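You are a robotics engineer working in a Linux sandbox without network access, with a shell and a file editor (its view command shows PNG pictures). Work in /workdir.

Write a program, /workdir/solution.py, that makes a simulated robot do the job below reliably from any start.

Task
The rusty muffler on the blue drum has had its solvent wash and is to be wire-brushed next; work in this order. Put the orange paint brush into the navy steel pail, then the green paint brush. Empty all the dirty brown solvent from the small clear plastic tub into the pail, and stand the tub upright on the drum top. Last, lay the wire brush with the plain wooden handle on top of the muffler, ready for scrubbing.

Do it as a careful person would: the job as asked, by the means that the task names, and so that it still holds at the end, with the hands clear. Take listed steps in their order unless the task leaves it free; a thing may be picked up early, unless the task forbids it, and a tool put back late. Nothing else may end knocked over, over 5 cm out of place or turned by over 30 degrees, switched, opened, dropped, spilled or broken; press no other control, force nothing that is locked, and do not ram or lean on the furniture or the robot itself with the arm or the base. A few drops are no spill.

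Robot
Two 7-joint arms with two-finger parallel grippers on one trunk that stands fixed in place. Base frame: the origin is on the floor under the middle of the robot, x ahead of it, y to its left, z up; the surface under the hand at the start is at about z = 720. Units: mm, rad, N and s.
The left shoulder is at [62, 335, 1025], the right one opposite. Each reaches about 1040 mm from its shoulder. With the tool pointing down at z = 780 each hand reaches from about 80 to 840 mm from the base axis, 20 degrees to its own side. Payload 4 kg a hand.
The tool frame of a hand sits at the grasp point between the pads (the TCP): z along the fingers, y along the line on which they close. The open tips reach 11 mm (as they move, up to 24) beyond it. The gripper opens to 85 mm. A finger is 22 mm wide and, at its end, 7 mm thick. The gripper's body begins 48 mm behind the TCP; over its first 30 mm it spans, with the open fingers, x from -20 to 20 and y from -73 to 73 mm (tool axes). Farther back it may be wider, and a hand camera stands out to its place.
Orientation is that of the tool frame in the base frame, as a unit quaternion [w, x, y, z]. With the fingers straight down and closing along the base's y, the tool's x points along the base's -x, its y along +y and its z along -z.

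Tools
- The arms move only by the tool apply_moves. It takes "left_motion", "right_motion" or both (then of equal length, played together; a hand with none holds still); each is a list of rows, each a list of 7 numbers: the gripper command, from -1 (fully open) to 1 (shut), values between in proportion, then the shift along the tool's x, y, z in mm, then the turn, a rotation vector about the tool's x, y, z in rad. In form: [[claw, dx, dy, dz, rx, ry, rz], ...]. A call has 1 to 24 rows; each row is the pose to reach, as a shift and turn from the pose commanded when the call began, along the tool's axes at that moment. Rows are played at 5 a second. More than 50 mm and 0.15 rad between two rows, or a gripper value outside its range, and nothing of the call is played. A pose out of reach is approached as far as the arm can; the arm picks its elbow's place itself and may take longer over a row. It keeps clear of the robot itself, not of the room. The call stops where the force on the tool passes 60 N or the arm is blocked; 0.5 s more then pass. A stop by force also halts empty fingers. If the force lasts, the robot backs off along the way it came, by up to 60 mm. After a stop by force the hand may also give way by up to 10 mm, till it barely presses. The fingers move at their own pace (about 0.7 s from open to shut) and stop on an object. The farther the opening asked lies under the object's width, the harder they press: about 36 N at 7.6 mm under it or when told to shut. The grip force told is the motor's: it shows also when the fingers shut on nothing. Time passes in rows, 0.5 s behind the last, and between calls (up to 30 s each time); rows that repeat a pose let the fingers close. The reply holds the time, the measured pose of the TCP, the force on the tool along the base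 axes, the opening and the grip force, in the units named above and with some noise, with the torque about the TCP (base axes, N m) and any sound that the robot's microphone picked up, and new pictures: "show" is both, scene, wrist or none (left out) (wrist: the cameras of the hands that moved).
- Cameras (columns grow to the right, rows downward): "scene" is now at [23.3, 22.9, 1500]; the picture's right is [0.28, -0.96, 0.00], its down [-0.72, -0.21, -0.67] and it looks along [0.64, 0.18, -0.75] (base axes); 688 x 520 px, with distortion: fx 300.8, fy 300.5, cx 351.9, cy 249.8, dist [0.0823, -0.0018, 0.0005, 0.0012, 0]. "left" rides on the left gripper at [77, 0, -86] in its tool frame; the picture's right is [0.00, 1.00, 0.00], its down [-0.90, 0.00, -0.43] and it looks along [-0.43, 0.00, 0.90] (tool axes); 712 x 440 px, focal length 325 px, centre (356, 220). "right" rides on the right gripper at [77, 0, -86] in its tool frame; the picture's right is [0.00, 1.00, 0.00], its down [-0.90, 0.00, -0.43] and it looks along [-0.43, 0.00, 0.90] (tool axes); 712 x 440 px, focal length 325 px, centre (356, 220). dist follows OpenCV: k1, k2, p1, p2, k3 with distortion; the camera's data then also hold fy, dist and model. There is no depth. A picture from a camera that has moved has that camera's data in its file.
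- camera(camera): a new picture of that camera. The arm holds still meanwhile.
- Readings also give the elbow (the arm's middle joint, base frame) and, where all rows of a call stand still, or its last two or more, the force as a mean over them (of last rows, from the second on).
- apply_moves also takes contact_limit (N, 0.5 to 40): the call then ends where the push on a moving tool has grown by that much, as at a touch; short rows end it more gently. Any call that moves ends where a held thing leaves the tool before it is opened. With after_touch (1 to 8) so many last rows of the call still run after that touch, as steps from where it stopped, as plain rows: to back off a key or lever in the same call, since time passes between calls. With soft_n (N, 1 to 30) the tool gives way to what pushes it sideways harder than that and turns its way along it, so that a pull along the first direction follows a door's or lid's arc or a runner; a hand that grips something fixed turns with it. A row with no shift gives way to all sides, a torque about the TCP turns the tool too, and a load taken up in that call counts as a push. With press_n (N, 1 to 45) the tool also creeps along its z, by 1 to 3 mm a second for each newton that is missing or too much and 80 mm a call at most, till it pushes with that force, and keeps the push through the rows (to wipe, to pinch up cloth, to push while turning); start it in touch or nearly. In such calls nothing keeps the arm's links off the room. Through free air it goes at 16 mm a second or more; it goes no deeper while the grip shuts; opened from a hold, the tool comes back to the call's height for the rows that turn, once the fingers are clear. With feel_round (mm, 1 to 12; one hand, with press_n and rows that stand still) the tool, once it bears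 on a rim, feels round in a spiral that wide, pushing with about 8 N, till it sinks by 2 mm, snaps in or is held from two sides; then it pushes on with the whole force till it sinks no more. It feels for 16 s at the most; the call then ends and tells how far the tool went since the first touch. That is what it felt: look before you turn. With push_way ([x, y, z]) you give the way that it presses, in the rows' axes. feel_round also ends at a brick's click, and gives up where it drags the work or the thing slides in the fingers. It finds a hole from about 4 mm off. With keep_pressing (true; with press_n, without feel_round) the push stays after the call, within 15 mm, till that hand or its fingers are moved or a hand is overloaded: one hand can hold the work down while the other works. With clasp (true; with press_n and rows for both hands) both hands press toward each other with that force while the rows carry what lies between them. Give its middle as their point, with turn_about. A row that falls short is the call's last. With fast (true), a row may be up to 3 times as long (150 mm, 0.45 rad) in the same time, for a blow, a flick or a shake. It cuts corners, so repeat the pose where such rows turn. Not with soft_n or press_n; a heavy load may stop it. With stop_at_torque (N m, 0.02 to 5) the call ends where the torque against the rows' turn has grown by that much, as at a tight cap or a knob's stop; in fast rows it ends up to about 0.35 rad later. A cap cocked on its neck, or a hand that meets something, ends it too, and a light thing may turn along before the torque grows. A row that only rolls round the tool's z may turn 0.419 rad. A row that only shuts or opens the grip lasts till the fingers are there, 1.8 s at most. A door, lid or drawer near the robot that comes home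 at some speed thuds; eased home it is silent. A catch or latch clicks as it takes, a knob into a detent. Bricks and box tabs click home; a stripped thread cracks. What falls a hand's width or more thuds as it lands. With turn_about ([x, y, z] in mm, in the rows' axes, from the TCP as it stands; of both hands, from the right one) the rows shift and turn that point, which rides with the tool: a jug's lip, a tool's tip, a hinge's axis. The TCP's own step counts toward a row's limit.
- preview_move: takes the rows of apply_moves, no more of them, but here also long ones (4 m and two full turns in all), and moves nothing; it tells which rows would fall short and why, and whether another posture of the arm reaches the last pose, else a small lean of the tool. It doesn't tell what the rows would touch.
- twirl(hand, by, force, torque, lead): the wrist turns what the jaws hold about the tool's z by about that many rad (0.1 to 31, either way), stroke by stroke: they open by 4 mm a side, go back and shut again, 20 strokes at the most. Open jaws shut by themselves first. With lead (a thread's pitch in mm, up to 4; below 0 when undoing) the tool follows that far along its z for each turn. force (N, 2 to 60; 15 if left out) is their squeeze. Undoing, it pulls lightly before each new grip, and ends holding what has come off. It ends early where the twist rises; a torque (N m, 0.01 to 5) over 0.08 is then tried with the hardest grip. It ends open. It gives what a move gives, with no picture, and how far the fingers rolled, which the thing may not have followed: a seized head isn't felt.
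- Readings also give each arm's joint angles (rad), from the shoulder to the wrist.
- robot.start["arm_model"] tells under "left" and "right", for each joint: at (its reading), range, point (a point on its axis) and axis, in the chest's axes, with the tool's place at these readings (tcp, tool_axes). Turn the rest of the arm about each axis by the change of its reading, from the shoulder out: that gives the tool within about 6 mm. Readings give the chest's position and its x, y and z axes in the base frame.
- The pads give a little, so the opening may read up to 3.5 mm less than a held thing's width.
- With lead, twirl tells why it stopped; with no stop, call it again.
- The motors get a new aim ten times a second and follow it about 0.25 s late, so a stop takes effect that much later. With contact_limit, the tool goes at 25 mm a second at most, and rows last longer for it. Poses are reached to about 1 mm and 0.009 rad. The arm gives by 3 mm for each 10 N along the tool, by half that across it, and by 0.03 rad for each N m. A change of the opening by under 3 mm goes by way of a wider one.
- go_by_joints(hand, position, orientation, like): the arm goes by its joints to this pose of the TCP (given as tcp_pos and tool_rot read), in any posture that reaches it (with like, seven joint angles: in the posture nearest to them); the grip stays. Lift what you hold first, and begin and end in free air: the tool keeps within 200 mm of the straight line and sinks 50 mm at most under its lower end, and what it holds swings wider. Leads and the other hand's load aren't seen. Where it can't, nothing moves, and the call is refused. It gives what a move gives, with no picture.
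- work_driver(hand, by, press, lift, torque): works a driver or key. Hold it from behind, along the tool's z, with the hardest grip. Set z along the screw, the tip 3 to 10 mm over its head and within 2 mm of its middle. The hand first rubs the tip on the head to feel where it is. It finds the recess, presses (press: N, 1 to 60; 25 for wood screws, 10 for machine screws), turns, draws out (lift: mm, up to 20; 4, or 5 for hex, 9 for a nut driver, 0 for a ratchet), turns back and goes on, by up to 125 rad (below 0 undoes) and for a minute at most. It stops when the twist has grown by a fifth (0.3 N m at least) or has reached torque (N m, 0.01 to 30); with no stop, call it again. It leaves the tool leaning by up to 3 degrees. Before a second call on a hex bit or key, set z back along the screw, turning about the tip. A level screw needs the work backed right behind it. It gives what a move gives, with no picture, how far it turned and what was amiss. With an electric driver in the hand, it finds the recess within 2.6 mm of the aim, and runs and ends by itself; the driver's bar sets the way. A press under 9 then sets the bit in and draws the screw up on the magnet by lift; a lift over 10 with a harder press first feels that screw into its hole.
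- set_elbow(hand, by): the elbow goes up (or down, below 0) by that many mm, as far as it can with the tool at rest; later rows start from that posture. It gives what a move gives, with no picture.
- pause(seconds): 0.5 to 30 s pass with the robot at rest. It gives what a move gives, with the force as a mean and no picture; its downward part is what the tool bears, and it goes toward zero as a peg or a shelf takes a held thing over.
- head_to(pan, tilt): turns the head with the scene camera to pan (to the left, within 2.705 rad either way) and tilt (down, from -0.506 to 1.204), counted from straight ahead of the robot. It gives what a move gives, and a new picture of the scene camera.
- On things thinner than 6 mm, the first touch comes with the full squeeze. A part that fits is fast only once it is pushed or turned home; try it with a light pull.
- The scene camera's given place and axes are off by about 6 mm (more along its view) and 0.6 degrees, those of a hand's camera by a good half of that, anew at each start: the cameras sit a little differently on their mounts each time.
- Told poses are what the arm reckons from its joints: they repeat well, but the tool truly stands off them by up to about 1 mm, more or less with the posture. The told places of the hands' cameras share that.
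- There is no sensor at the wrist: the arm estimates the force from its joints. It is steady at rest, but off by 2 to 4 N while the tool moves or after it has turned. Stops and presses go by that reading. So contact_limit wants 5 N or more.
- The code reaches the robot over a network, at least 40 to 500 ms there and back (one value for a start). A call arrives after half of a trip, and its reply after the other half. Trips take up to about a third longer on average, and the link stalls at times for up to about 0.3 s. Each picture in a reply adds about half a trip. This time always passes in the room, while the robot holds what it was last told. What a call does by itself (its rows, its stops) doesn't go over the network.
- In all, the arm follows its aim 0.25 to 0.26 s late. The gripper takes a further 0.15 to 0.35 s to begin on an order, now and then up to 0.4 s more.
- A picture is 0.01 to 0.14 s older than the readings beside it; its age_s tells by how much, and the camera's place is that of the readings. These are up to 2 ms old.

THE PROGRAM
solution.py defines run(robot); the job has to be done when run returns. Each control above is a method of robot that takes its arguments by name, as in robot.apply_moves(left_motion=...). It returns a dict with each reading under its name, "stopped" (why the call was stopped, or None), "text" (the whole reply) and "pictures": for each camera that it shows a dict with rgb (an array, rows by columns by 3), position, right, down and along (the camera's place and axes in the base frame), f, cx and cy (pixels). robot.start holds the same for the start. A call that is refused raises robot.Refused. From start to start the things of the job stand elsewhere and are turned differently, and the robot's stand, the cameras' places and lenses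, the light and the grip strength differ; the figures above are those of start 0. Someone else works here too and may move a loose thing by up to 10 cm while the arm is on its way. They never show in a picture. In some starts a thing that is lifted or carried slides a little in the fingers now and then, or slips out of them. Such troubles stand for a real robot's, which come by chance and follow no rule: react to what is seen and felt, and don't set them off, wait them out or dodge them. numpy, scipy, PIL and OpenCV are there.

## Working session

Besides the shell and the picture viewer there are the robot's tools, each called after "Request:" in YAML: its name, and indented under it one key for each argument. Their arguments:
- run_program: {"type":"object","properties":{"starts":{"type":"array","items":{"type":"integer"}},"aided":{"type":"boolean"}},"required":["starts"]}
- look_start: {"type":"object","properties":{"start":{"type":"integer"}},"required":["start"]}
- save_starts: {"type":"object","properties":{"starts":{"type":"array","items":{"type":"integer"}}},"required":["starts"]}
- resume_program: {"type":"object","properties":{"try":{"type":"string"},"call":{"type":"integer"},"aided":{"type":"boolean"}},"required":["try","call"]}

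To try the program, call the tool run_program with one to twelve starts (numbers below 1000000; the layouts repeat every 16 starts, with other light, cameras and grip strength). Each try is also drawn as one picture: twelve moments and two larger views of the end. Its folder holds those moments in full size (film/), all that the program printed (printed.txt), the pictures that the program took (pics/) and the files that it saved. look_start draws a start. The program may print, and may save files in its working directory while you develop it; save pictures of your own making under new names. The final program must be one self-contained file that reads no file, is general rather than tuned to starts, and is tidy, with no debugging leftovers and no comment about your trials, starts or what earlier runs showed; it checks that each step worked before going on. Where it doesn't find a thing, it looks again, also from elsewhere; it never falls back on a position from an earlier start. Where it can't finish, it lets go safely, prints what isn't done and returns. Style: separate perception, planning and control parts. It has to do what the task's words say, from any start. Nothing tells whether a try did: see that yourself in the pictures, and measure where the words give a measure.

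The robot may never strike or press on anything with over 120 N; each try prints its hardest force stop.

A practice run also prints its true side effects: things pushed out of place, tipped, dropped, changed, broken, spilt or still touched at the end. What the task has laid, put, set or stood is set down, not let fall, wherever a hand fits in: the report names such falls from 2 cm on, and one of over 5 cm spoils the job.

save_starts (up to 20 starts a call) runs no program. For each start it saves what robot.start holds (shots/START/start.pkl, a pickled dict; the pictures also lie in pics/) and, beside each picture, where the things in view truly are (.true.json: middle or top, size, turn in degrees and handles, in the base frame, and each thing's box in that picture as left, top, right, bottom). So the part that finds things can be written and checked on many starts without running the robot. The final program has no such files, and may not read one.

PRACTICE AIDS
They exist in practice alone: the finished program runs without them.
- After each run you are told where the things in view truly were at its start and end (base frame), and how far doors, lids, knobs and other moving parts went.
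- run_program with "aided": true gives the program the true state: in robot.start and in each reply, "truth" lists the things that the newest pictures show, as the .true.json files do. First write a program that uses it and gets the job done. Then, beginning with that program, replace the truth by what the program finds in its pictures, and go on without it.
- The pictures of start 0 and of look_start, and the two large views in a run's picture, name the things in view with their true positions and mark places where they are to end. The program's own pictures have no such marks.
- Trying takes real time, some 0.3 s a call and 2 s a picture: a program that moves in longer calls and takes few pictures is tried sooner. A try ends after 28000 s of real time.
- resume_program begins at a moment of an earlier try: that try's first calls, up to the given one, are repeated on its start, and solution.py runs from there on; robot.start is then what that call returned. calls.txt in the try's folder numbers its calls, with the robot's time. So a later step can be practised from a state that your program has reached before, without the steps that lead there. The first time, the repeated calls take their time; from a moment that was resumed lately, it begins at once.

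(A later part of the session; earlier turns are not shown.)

View /workdir/runs/061_start8027/film.png

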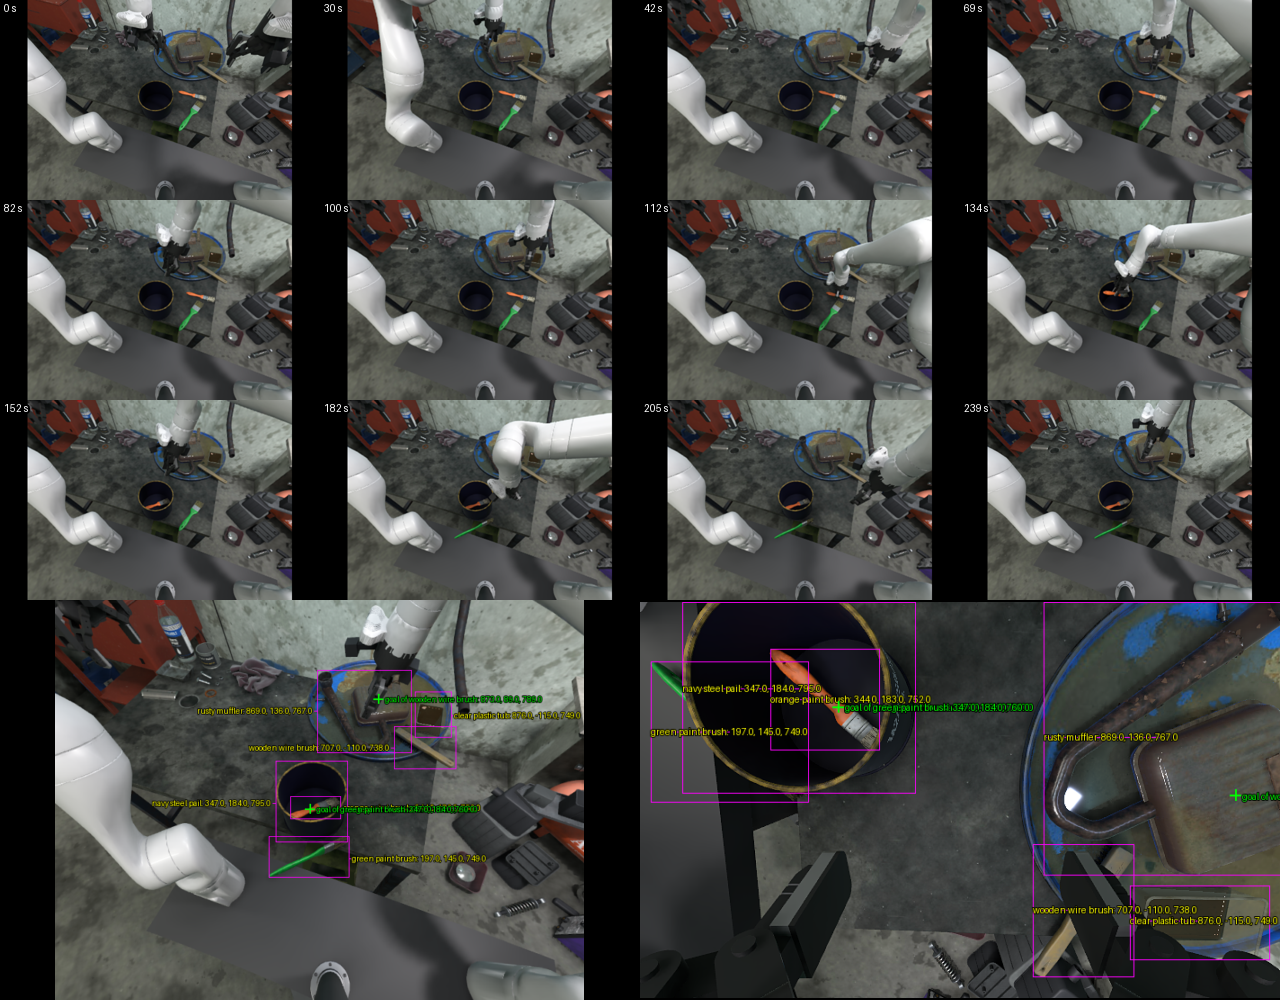

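View /workdir/runs/061_start8034/film.png

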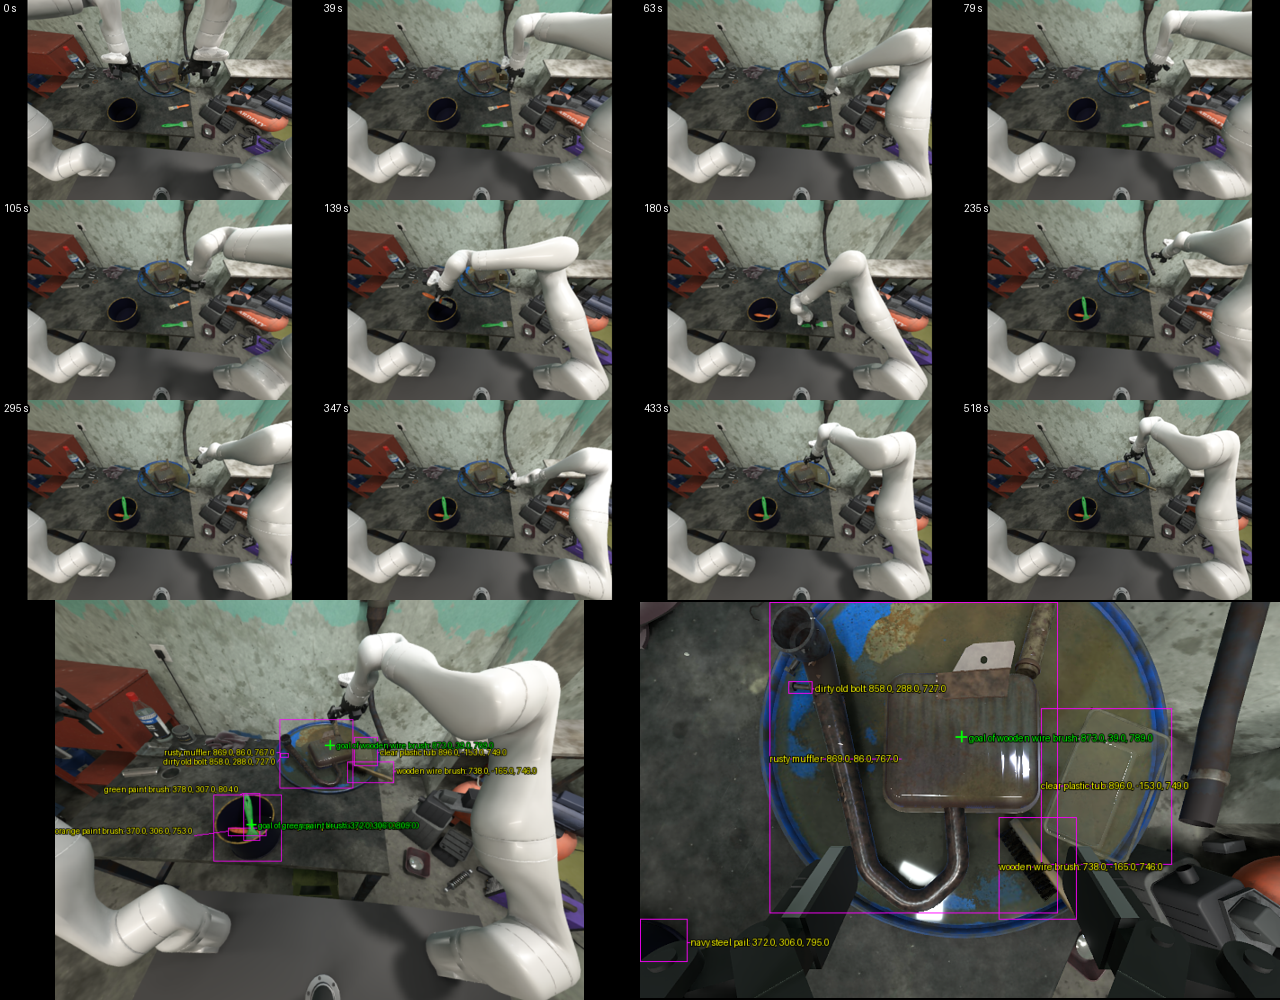

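```bash
cd /workdir && wc -l src/* && cat dev/build.sh && ls dev && cat src/1_geometry.py
```

```text
  198 src/1_geometry.py
  318 src/2_perception.py
  538 src/3_planning.py
  162 src/4_control.py
  378 src/5_job.py
 1594 total
#!/bin/bash
cd /workdir; cat src/*.py > solution.py; [ "$1" = clean ] || cat dev/trace.py >> solution.py; python3 -m py_compile solution.py && wc -l solution.py
a.png
an.py
an2.py
b.png
ba.py
base.py
build.sh
cam.py
corr.json
crop.py
ed.py
ends.py
fake_moves.py
kin.py
kin2.py
lg.sh
lib.py
list.py
m0.png
m1.png
m2.png
m3.png
mont.py
old_sift.py
only_tub.py
only_wire.py
pe.sh
peek.py
pour_exp.py
pour_new.py
prespill.py
resume_hook.py
slip_hook.py
t1.py
t10.py
t11.py
t12.py
t13.py
t14.py
t15.py
t16.py
t2.py
t20.py
t21.py
t22.py
t23.py
t24.py
t25.py
t26.py
t27.py
t28.py
t3.py
t30.py
t31.py
t32.py
t33.py
t34.py
t35.py
t36.py
t37.py
t38.py
t39.py
t4.py
t40.py
t41.py
t42.py
t43.py
t44.py
t45.py
t5.py
t6.py
t7.py
t8.py
t9.py
trace.py
wire_hook.py
"""Puts the paint brushes into the pail, empties the tub into it and lays the wire brush on the muffler.

Lengths are in mm and angles in degrees (joint angles in rad). A pose is a 4 x 4 matrix in the
base frame, and a grasp is the tool's pose in the frame of the thing that it holds.
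"""
from contextlib import suppress
from dataclasses import dataclass, field
from functools import partial
from itertools import combinations, islice, product

import cv2
import numpy as np
from scipy.ndimage import map_coordinates
from scipy.optimize import least_squares
from scipy.spatial.distance import cdist
from scipy.spatial.transform import Rotation


class Failure(Exception):
    """A step can't be finished."""


class Setback(Failure):
    """An attempt went wrong, and another one may work."""


# ======================================================================================
# Geometry
# ======================================================================================

def shift(x=0.0, y=0.0, z=0.0):
    pose = np.eye(4)
    pose[:3, 3] = x, y, z
    return pose


def turn(x=0.0, y=0.0, z=0.0):
    """The pose that turns by the rotation vector (x, y, z)."""
    pose = np.eye(4)
    pose[:3, :3] = cv2.Rodrigues(np.radians([x, y, z]))[0]
    return pose


def inverse(pose):
    return np.linalg.inv(pose)


def carry(pose, points):
    """Takes points (n, 3) out of the frame of a pose, or of each of a stack of poses."""
    return np.asarray(points, float) @ np.swapaxes(pose[..., :3, :3], -1, -2) + pose[..., None, :3, 3]


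def bearing(vector):
    return np.degrees(np.arctan2(vector[1], vector[0]))


def yaw_of(pose):
    return bearing(pose[:, 0])


def slope_of(pose):
    """How steeply the x axis points down."""
    return np.degrees(np.arctan2(-pose[2, 0], np.hypot(*pose[:2, 0])))


def stands_upright(pose):
    return pose[2, 2] > np.cos(np.radians(4))


def wrapped(angle, period=360.0):
    """The same angle, within half a period of zero."""
    return (angle + period / 2) % period - period / 2


def apart(a, b):
    """The distance and the angle between two poses, or two stacks of poses."""
    cosine = (np.sum(a[..., :3, :3] * b[..., :3, :3], axis=(-1, -2)) - 1) / 2
    return np.linalg.norm(a[..., :3, 3] - b[..., :3, 3], axis=-1), np.degrees(np.arccos(np.clip(cosine, -1, 1)))


def close_to(a, b, distance, angle):
    gap, twist = apart(a, b)
    return gap <= distance and twist <= angle


def unlike(candidates, distance, angle):
    """Candidates (cost, pose), the cheapest first, without those that are close to a cheaper one."""
    kept = []
    for cost, pose in sorted(candidates, key=lambda candidate: candidate[0]):
        if not any(close_to(pose, other, distance, angle) for _, other in kept):
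            kept.append((cost, pose))
    return kept


def blend(a, b, share):
    """The pose, or stack of poses, that lies this share of the straight way from a to b."""
    twist = Rotation.from_matrix(np.swapaxes(a[..., :3, :3], -1, -2) @ b[..., :3, :3]).as_rotvec()
    pose = a + share * (b - a)
    pose[..., :3, :3] = a[..., :3, :3] @ Rotation.from_rotvec(share * twist).as_matrix()
    return pose


def at_height(pose, z):
    return shift(z=z - pose[2, 3]) @ pose


def circle(radius, count=48):
    angles = np.linspace(0, 2 * np.pi, count, endpoint=False)
    return np.c_[radius * np.cos(angles), radius * np.sin(angles), np.zeros(count)]


def rectangle(half_x, half_y, z=0.0):
    return np.array([[half_x, -half_y, z], [half_x, half_y, z], [-half_x, half_y, z], [-half_x, -half_y, z]])


# ======================================================================================
# The things and the hand
# ======================================================================================

BENCH_Z = 720.0                 # the drum's top is level with the bench
BENCH_AREA = (200, 720, -380, 680)
DRUM_AREA = (550, 1250, -400, 500)
BENCH_CORNER = (-640.0, -250.0)         # from the drum's middle to a point just inside the bench's near right corner

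# The frames of the pail and of the drum lie in the middle of their rims.
PAIL_RIM_Z, PAIL_DEPTH = 869.0, 147.0
PAIL_INNER, PAIL_OUTER = 92.0, 100.0
DRUM_RIM_Z = 733.0
DRUM_INNER, DRUM_OUTER = 277.0, 293.0

# The tub's frame lies in the middle of its foot, with x along its length.
TUB_FOOT, TUB_RIM = (78.0, 46.5), (82.5, 51.0)
TUB_RIM_Z, SOLVENT_DEPTH, TUB_TAPER = 56.5, 8.0, 7.0

# The muffler's frame lies in the middle of its box, with x away from the bent pipe.
MUFFLER_HALF, MUFFLER_TOP = (93.0, 103.0, 34.5), 29.0
MUFFLER_PIPE = np.array([[-100, 3, 12], [-160, -3, 12], [-190, 12, 12], [-204, 45, 13],
                         [-198, 80, 14], [-170, 110, 15], [-50, 147, 18], [100, 194, 20]], float)  # x, y, radius

# The wire brush's frame lies in the middle of its wood, with x toward its head. A profile is (x, half width).
WIRE_BALANCE = 33.0
WIRE_TOP_PROFILE = ((-120, 8), (-113, 13), (-70, 13.5), (-35, 12), (0, 15), (115, 15), (121, 10))
WIRE_SIDE_PROFILE = ((-120, 6), (-113, 7), (115, 7), (121, 6))


@dataclass(frozen=True)
class PaintBrush:
    """Its frame lies in the middle of the handle's neck, with x toward the bristles."""
    name: str
    profile: tuple              # (x, half width) along the coloured handle
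    belly: float                # x of the handle's thickest part
    foot: float                 # x of the bristles' end

    def over_floor(self, off_wall, lift, slope):
        """Its pose in the pail's frame, with the bristles' end this far off the wall and the floor."""
        return (shift(PAIL_INNER - off_wall, 0, lift - PAIL_DEPTH) @ turn(y=slope)
                @ shift(-self.foot, 0, BRUSH_HALF_THICKNESS))

    def rest(self):
        """Its pose when it spans the pail, with the handle on the wall or the rim. There it has no room to slide."""
        play = 5
        span = 2 * (PAIL_INNER - play)
        slope = min(np.arccos(span / (self.foot - self.profile[0][0])), np.arctan2(PAIL_DEPTH + 4, span))
        return self.over_floor(play, 1, np.degrees(slope))

    def half_width(self, x):
        return float(np.interp(x, *np.array(self.profile).T))

    def spheres(self):
        return np.array([(x, side * (self.half_width(x) - 7), 0, 7)
                         for x in np.linspace(self.profile[0][0] + 7, self.foot - 7, 18) for side in (-1, 0, 1)])


BRUSH_HALF_THICKNESS = 6.0
ORANGE = PaintBrush("orange paint brush", ((-80.5, 2), (-73, 7), (-58, 11), (-42, 12), (-10, 7.5), (14, 7.5), (28, 14),
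                                           (37, 15)), -42.0, 107.0)
GREEN = PaintBrush("green paint brush", ((-115.5, 2.5), (-105, 8), (-85, 12.5), (-55, 14), (-5, 9.5), (18, 9.5),
                                         (42, 23), (59, 23.5)), -55.0, 127.0)

FINGER_HALF_WIDTH = 11.0
PINCH_DEPTH = 23.5              # how far the nearly shut fingers reach beyond the TCP
CAMERA_MOUNT = shift(77, 0, -86) @ turn(y=-25.5) @ turn(z=90)


def finger_reach(opening):
    """How far the fingertips reach beyond the TCP."""
    return float(np.interp(opening, (0, 30, 50, 70, 85), (24, 23, 20.5, 16, 11)))


def hand_spheres(opening):
    """Spheres (x, y, z, radius) that cover the fingers, the camera and the wrist, in the tool frame."""
    half = opening / 2
    side = np.array([[0, half + 2, finger_reach(opening) - 11, 12], [0, half + 5, -10, 13], [0, half + 10, -32, 19],
                     [0, half / 2 + 30, -57, 28], [0, 42, -80, 33], [55, 22, -165, 32]])
    middle = [[0, 0, -75, 30], [0, 0, -110, 42], [80, 0, -95, 26]] + [[0, 0, -z, 48] for z in (160, 210, 260, 310)]
    return np.vstack([side, side * [1, -1, 1, 1], middle])
```

```bash
cd /workdir && cat src/5_job.py
```

```text
# ======================================================================================
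# The job
# ======================================================================================

ATTEMPTS = 8


class Job:
    """Does the steps and checks them, and keeps track of where the things are."""

    def __init__(self, robot):
        self.robot = robot
        self.hands = {side: Hand(robot, side) for side in ("left", "right")}
        self.arms = [hand.arm for hand in self.hands.values()]
        self.hand = self.hands["left"]  # the one at work
        self.parked = set()
        self.view = None                # the newest overview
        self.seen = {}                  # the newest pose of each outline
        self.doubtful = set()           # the outlines that may have moved since
        self.in_pail = {}               # the spheres of each brush in the pail, in the pail's frame
        self.vain_grips = []            # the tool's poses at which it didn't get hold of a thing
        self.poured = False

    @property
    def other_hand(self):
        return self.hands["left" if self.hand.side == "right" else "right"]

    # ---- Looking

    def update(self, view, outline, least_in_sight=0.7):
        """Takes a thing's pose from a view, if it shows there."""
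        def possible(pose):
            return outline is not TUB or tub_fits(pose, self.seen[DRUM], self.seen[MUFFLER])

        pose = locate(view, outline, self.seen.get(outline), 0.4 if outline is DRUM else least_in_sight, possible)
        if pose is None and outline in self.seen:
            pose = locate(view, outline, None, 0.75, possible)
        if pose is not None:
            self.seen[outline] = pose if outline.period else shift(*pose[:3, 3])
            self.doubtful.discard(outline)
        return pose is not None

    def head_view(self, point):
        sight = np.subtract(point, self.robot.start["pictures"]["scene"]["position"])
        tilt = min(np.arctan2(-sight[2], np.hypot(*sight[:2])), HEAD_TILT_LIMIT)
        reply = self.robot.head_to(pan=float(np.arctan2(sight[1], sight[0])), tilt=float(tilt))
        return View(reply["pictures"]["scene"])

    def view_of(self, hand, point, distance, turns=(0, -30, 30, -60, 60)):
        """Takes the empty hand to where it sees a point, and looks."""
        yaws = hand.arm.bearing_to(shift(*point)) + np.array(turns)
        self.begin(view_options(hand.arm, point, distance, yaws), "there is no view of the place")
        hand.open_to(FULL_OPENING)
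        self.view = hand.look()
        return self.view

    def views_for(self, outline):
        """The newest overview, then views of where a thing was last seen, then views from all over its area."""
        if self.view:
            yield self.view
        x0, x1, y0, y1 = outline.area
        if outline not in self.seen:
            self.update(self.head_view(((x0 + x1) / 2, (y0 + y1) / 2, BENCH_Z)), outline)
        places = [self.seen[outline][:3, 3]] * 2 if outline in self.seen else []
        places += [(x0 + (x1 - x0) * x, y0 + (y1 - y0) * y, outline.z)
                   for x, y in ((0.45, 0.3), (0.45, 0.7), (0.3, 0.5), (0.6, 0.5))]
        for count, place in enumerate(places):
            hand = self.hands["left" if place[1] > 200 else "right"]
            yield self.view_of(hand, place, *((380, (0, -25, 25)) if count % 2 == 0 else (440, (-45, 45, 20))))

    def find(self, *outlines):
        """Looks for a thing that has one of these outlines, and gives its pose."""
        for view in self.views_for(outlines[0]):
            for outline in outlines:
                if self.update(view, outline):
                    self.seen.update(dict.fromkeys(outlines, self.seen[outline]))
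                    return self.seen[outline]
        raise Failure(f"the {outlines[0].name} can't be found")

    def pose_of(self, outline):
        """A thing's pose. It is looked for if that is unknown or in doubt."""
        return self.find(outline) if outline in self.doubtful or outline not in self.seen else self.seen[outline]

    def watch(self, outline):
        """Renews a thing's pose with both hands where they are."""
        cameras = self.hand.look, self.other_hand.look, lambda: self.head_view(self.seen[outline][:3, 3])
        if not any(self.update(look(), outline, least_in_sight=0.25) for look in cameras):
            raise Setback(f"the {outline.name} is out of sight")
        return self.seen[outline]

    def around(self, outline):
        """The spheres of the other things that lie about."""
        return np.vstack([np.zeros((0, 4))] + [placed(self.seen[other], spheres) for other, spheres in SHAPES.items()
                                               if other is not outline and other in self.seen])

    def calibrate(self, hand):
        """Finds how the hand's camera sits, from views of the bench from several sides."""
        side = np.sign(hand.arm.shoulder[1])
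        views = []
        for x, aside, yaw, pitch in ((480, 260, -80, 0), (480, 20, -30, 10), (580, 240, 30, 15), (570, 40, 80, 0)):
            pose = viewpoint((x, 110 + side * aside, BENCH_Z), side * yaw, pitch, 400)
            self.begin([Option(hand.arm, [at_height(pose, SAFE_Z)] * 2)], "there is no view of the bench")
            views.append(hand.look())
        hand.correction = mount_correction(views)
        for view in views:
            view.pose = view.told if hand.correction is None else view.told @ hand.correction
        return views

    def survey(self):
        """Calibrates the hands' cameras, and takes a first look at the drum and at the things on the bench."""
        self.update(View(self.robot.start["pictures"]["scene"]), DRUM)
        views = [view for hand in self.hands.values() for view in self.calibrate(hand)]
        for outline in (PAIL, *OUTLINES.values()):
            any(self.update(view, outline) for view in views[::-1])

    def survey_drum(self):
        """Looks down on the drum and finds the things on it."""
        self.view_of(self.hands["right"], self.pose_of(DRUM)[:3, 3] + [-80, -95, 0], 450, (0, -15))
        self.update(self.view, DRUM)
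        self.update(self.view, WIRE_BRUSH, least_in_sight=0.55)
        self.find(MUFFLER)
        self.find(TUB)

    # ---- Moving

    def park(self, hand):
        """Takes a hand out of the other's way, to where its camera overlooks the bench."""
        if hand not in self.parked:
            side = np.sign(hand.arm.shoulder[1])
            pose = shift(400, 80 + 540 * side, 1140) @ pointing(90 * side, -8)
            hand.swing(pose, hand.arm.postures(pose)[0])
            hand.open_to(FULL_OPENING)
            self.parked.add(hand)

    def begin(self, options, complaint):
        """Chooses an option, and takes its empty hand to the second pose of the path."""
        option = best_from_any_posture(avoiding(options, self.vain_grips))
        if option is None:
            raise Setback(complaint)
        self.hand = self.hands[option.arm.side]
        self.park(self.other_hand)
        self.parked.discard(self.hand)
        self.hand.swing(option.path[0], option.joints)
        if not close_to(*option.path[:2], 1, 1):
            self.hand.move(option.path[1])
        return option.choice

    def take(self, outline, grasp, opening, widths):
        """Brings the open fingers round a thing, with a fresh look before each stage, and grips it."""
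        hand = self.hand
        hand.open_to(opening)
        self.vain_grips.append(self.seen[outline] @ grasp)
        for stage in ("hover", "touch", "trim"):
            pose = locate(hand.look(), outline, self.seen[outline], least_in_sight=0.2)
            if pose is None or not close_to(pose, self.seen[outline], *((40, 15) if stage == "hover" else (20, 8))):
                raise Setback(f"the {outline.name} isn't where it was")
            self.seen[outline] = pose
            if stage == "hover":
                hand.move(backed_off(pose @ grasp, 45), pace=STEADY)
            elif not close_to(hand.pose, pose @ grasp, 2.5, 2) and hand.feel_to(pose @ grasp) > 5:
                raise Setback(f"the fingers met something at the {outline.name}")
        hand.grip(*widths)
        self.vain_grips.pop()

    def bring(self, target, options_for):
        """Takes the held thing over a target, and after it if it has moved. Gives the poses to finish with."""
        for _ in range(ATTEMPTS):
            planned_for = self.seen[target]
            way = self.hand.best(options_for(planned_for))
            self.hand.move(*way.path[:1 - len(way.choice)], pace=STEADY)
            if close_to(self.watch(target), planned_for, 20, 10):
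                return way.choice
        raise Setback(f"the {target.name} doesn't stay in place")

    def stand_down(self):
        """Sets down what is held, frees the fingers and takes the hand up. All that was seen is then in doubt."""
        hand = self.hand
        if hand.holding:
            try:
                hand.put_back()
            except Setback:
                if hand.holding:
                    hand.feel_to(at_height(hand.pose, BENCH_Z + PINCH_DEPTH), GENTLE)
        hand.open_to(hand.asked_opening or min(hand.free_opening, hand.opening + 16))
        hand.rise()
        self.doubt_all()

    def doubt_all(self):
        self.view, self.doubtful = None, set(self.seen) - {DRUM}

    def achieve(self, act, is_done):
        """Tries a step until a look shows that it is done."""
        for _ in range(ATTEMPTS):
            try:
                act()
                reason = "the result doesn't show"
            except Setback as setback:
                reason = setback
                self.stand_down()
            if is_done():
                return
            self.doubt_all()
            print(f"Trying again: {reason}.")
        raise Failure(reason)

    # ---- The paint brushes

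    def inside(self):
        """The spheres of what is in the pail, in its frame."""
        return np.vstack([np.zeros((0, 4)), *self.in_pail.values()])

    def lift_brush(self, brush, grasp, opening):
        """Grips a paint brush and lifts it off the bench. Gives the grasp that it got."""
        outline = OUTLINES[brush]
        self.take(outline, grasp, opening, widths=(8, 34))
        along = (inverse(self.seen[outline]) @ self.hand.pose)[0, 3]
        self.hand.move(shift(z=BRUSH_LIFT) @ self.hand.pose, pace=GENTLE)
        return shift(x=along - grasp[0, 3]) @ grasp

    def free_brush(self, brush, bench):
        """Moves an awkwardly lying paint brush to where it can be taken."""
        outline = OUTLINES[brush]
        options = brush_freeing_options(self.arms, brush, self.seen[outline], bench, self.inside())
        grasp, opening, place = self.begin(options, f"no hand can get at the {brush.name}")
        down = place @ self.lift_brush(brush, grasp, opening)
        self.hand.move(shift(z=BRUSH_LIFT) @ down, pace=STEADY)
        self.seen[outline] = place
        self.hand.set_down(down, BRUSH_OPENING)

    def take_brush(self, brush):
        """Lifts a paint brush with a grasp that fits into the pail. Gives the grasp."""
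        outline = OUTLINES[brush]
        bench = Bench(self.pose_of(PAIL), self.pose_of(DRUM), self.around(outline))
        if not can_take(self.arms, brush, self.pose_of(outline), bench, self.inside()):
            self.free_brush(brush, bench)
        options = brush_pick_options(self.arms, brush, self.seen[outline], bench, self.inside())
        return self.lift_brush(brush, self.begin(options, "no hand can take it to the pail"), BRUSH_OPENING)

    def put_brush(self, brush):
        """Takes a paint brush to the pail and lowers it till its bristles bear on the floor."""
        grasp = self.take_brush(brush)
        hand = self.hand
        finishes = brush_finishes(brush, grasp, self.inside())
        finish = self.bring(PAIL, lambda pail: brush_carry_options(hand.arm, hand.pose @ inverse(grasp), grasp,
                                                                   pail, finishes))
        hand.move(self.seen[PAIL] @ finish[0], pace=GENTLE)
        for pose in finish[1:-1]:
            pail = self.seen[PAIL]
            if hand.feel_to(pail @ pose, GENTLE) > 15:
                raise Setback("it met something on the way into the pail")
            self.update(hand.look(), PAIL, least_in_sight=0.25)
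            if not close_to(self.seen[PAIL], pail, 20, 1):
                raise Setback("the pail has moved")
        if hand.feel_to(self.seen[PAIL] @ finish[-1]) > 25:
            raise Setback("it doesn't get down to the pail's floor")
        hand.let_go(BRUSH_RELEASE)

    def brush_is_in(self, brush):
        """Looks into the pail, and notes how the brush lies there."""
        self.view_of(self.hand, self.seen[PAIL][:3, 3], 300, range(0, 360, 60))
        pail = self.find(PAIL)
        heading = heading_in_pail(self.view, brush, pail)
        if heading is not None:
            self.in_pail[brush] = placed(turn(z=heading) @ brush.rest(), brush.spheres())
            self.seen.pop(OUTLINES[brush], None)
        return heading is not None

    # ---- The tub

    def top(self):
        """The height that the tub has to keep above, over the pail."""
        return PAIL_RIM_Z + top_of(self.inside())

    def tub_stands(self, arm, hold):
        return tub_stand_options(arm, self.seen[TUB], hold.grasp, self.seen[DRUM], self.around(TUB), self.top())

    def take_tub(self):
        """Lifts the tub off the drum. Gives the hold."""
        pail = self.pose_of(PAIL)
        self.survey_drum()
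        grips = tub_grip_options(self.arms, self.seen[TUB], self.top(), self.around(TUB))
        options = followed_by(grips, lambda grip: self.tub_stands(grip.arm, grip.choice) if self.poured
                              else pour_options(grip.arm, grip.choice, pail, self.inside()))
        hold = self.begin(options, "no hand can take the tub where it has to go")
        self.take(TUB, hold.grasp, TUB_OPENING, widths=(1.2, 8))
        lifted, away = tub_lift_path(self.hand.pose, self.top())
        self.hand.move(lifted, pace=GENTLE)
        self.hand.move(away, pace=STEADY)
        return hold

    def pour(self, hold):
        """Tips the tub over one corner into the pail, lets it drain and rights it."""
        hand = self.hand
        finish = self.bring(PAIL, lambda pail: pour_options(hand.arm, hold, pail, self.inside()))
        path = [self.seen[PAIL] @ pose for pose in finish]
        hand.move(*path[:FLOW_BEGINS + 1], pace=STEADY)
        hand.move(*path[FLOW_BEGINS:FLOW_ENDS + 1], pace=POURING)
        hand.move(*path[FLOW_ENDS:], pace=STEADY)
        self.poured = True
        hand.wait(1.6)
        hand.move(*path[::-1])

    def stand_tub(self, hold):
        hand = self.hand
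        way = hand.best(self.tub_stands(hand.arm, hold))
        away, above, down = way.path
        hand.move(away)
        hand.move(above, pace=STEADY)
        self.seen[TUB] = way.choice
        hand.set_down(down, TUB_OPENING)
        hand.move(backed_off(down, 110), pace=STEADY)

    def empty_tub(self):
        hold = self.take_tub()
        if not self.poured:
            self.pour(hold)
        self.stand_tub(hold)

    def tub_is_done(self):
        """Whether a look shows the tub empty and upright on the drum."""
        if self.poured:
            self.survey_drum()
            self.poured = not holds_solvent(self.view, self.seen[TUB])
        return self.poured and stands_upright(self.seen[TUB]) and room_on_drum(self.seen[TUB], self.seen[DRUM]) > -2

    # ---- The wire brush

    def measure_wire_brush(self):
        """Finds how it lies, from a look straight down and one from aside. Gives the outline that it shows."""
        guess = self.find(*WIRE_OUTLINES)
        views = [self.view_of(self.hand, guess[:3, 3], 350)]
        self.hand.move(*self.hand.best(orbit_options(self.hand.arm, self.hand.pose, guess)).path)
        views.append(self.hand.look())
        outlines, poses = zip(*(locate_wire_brush(view, guess) for view in views))
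        if None in outlines:
            raise Setback("the wire brush isn't where it was")
        pose = triangulated(views, poses)
        if not (0 < pose[2, 3] - BENCH_Z < 120 and abs(slope_of(pose)) < 30):
            raise Setback("the two looks at the wire brush disagree")
        self.seen.update(dict.fromkeys(WIRE_OUTLINES, pose))
        return outlines[0]

    def lay_wire_brush(self):
        """Takes the wire brush by its wood and sets it down on the muffler's box."""
        muffler = self.pose_of(MUFFLER)
        outline = self.measure_wire_brush()
        grips = wire_grip_options(self.arms, outline, self.seen[outline], self.seen[DRUM], self.around(WIRE_BRUSH))
        options = followed_by(grips, lambda grip: wire_lay_options(grip.arm, grip.path[-1], grip.choice.grasp, muffler))
        hold = self.begin(options, "no hand can take it to the muffler")
        hand = self.hand
        self.take(outline, hold.approach, hold.opening, widths=(8, 46))
        _, rest = self.bring(MUFFLER, lambda muffler: wire_lay_options(hand.arm, hand.pose, hold.grasp, muffler))
        hand.set_down(self.seen[MUFFLER] @ rest, WIRE_OPENING)

    def wire_brush_is_laid(self):
        """Whether a look shows the wire brush on the muffler's box."""
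        self.view_of(self.hand, self.seen[MUFFLER][:3, 3], 380)
        aim = self.find(MUFFLER) @ ON_MUFFLER
        _, brush = locate_wire_brush(self.view, aim)
        return brush is not None and apart(brush, aim)[0] < 75


def run(robot):
    job = Job(robot)
    steps = [(f"put the {brush.name} into the pail", partial(job.put_brush, brush), partial(job.brush_is_in, brush))
             for brush in (ORANGE, GREEN)]
    steps += [("empty the tub into the pail and stand it on the drum", job.empty_tub, job.tub_is_done),
              ("lay the wire brush on the muffler", job.lay_wire_brush, job.wire_brush_is_laid)]
    try:
        job.survey()
        while steps:
            job.achieve(*steps[0][1:])
            steps.pop(0)
        print("Done.")
    except (Failure, robot.Refused) as failure:
        print(f"Stopped: {failure}. Not done: {'; '.join(step[0] for step in steps)}.")
    with suppress(Failure, robot.Refused):
        job.stand_down()
```

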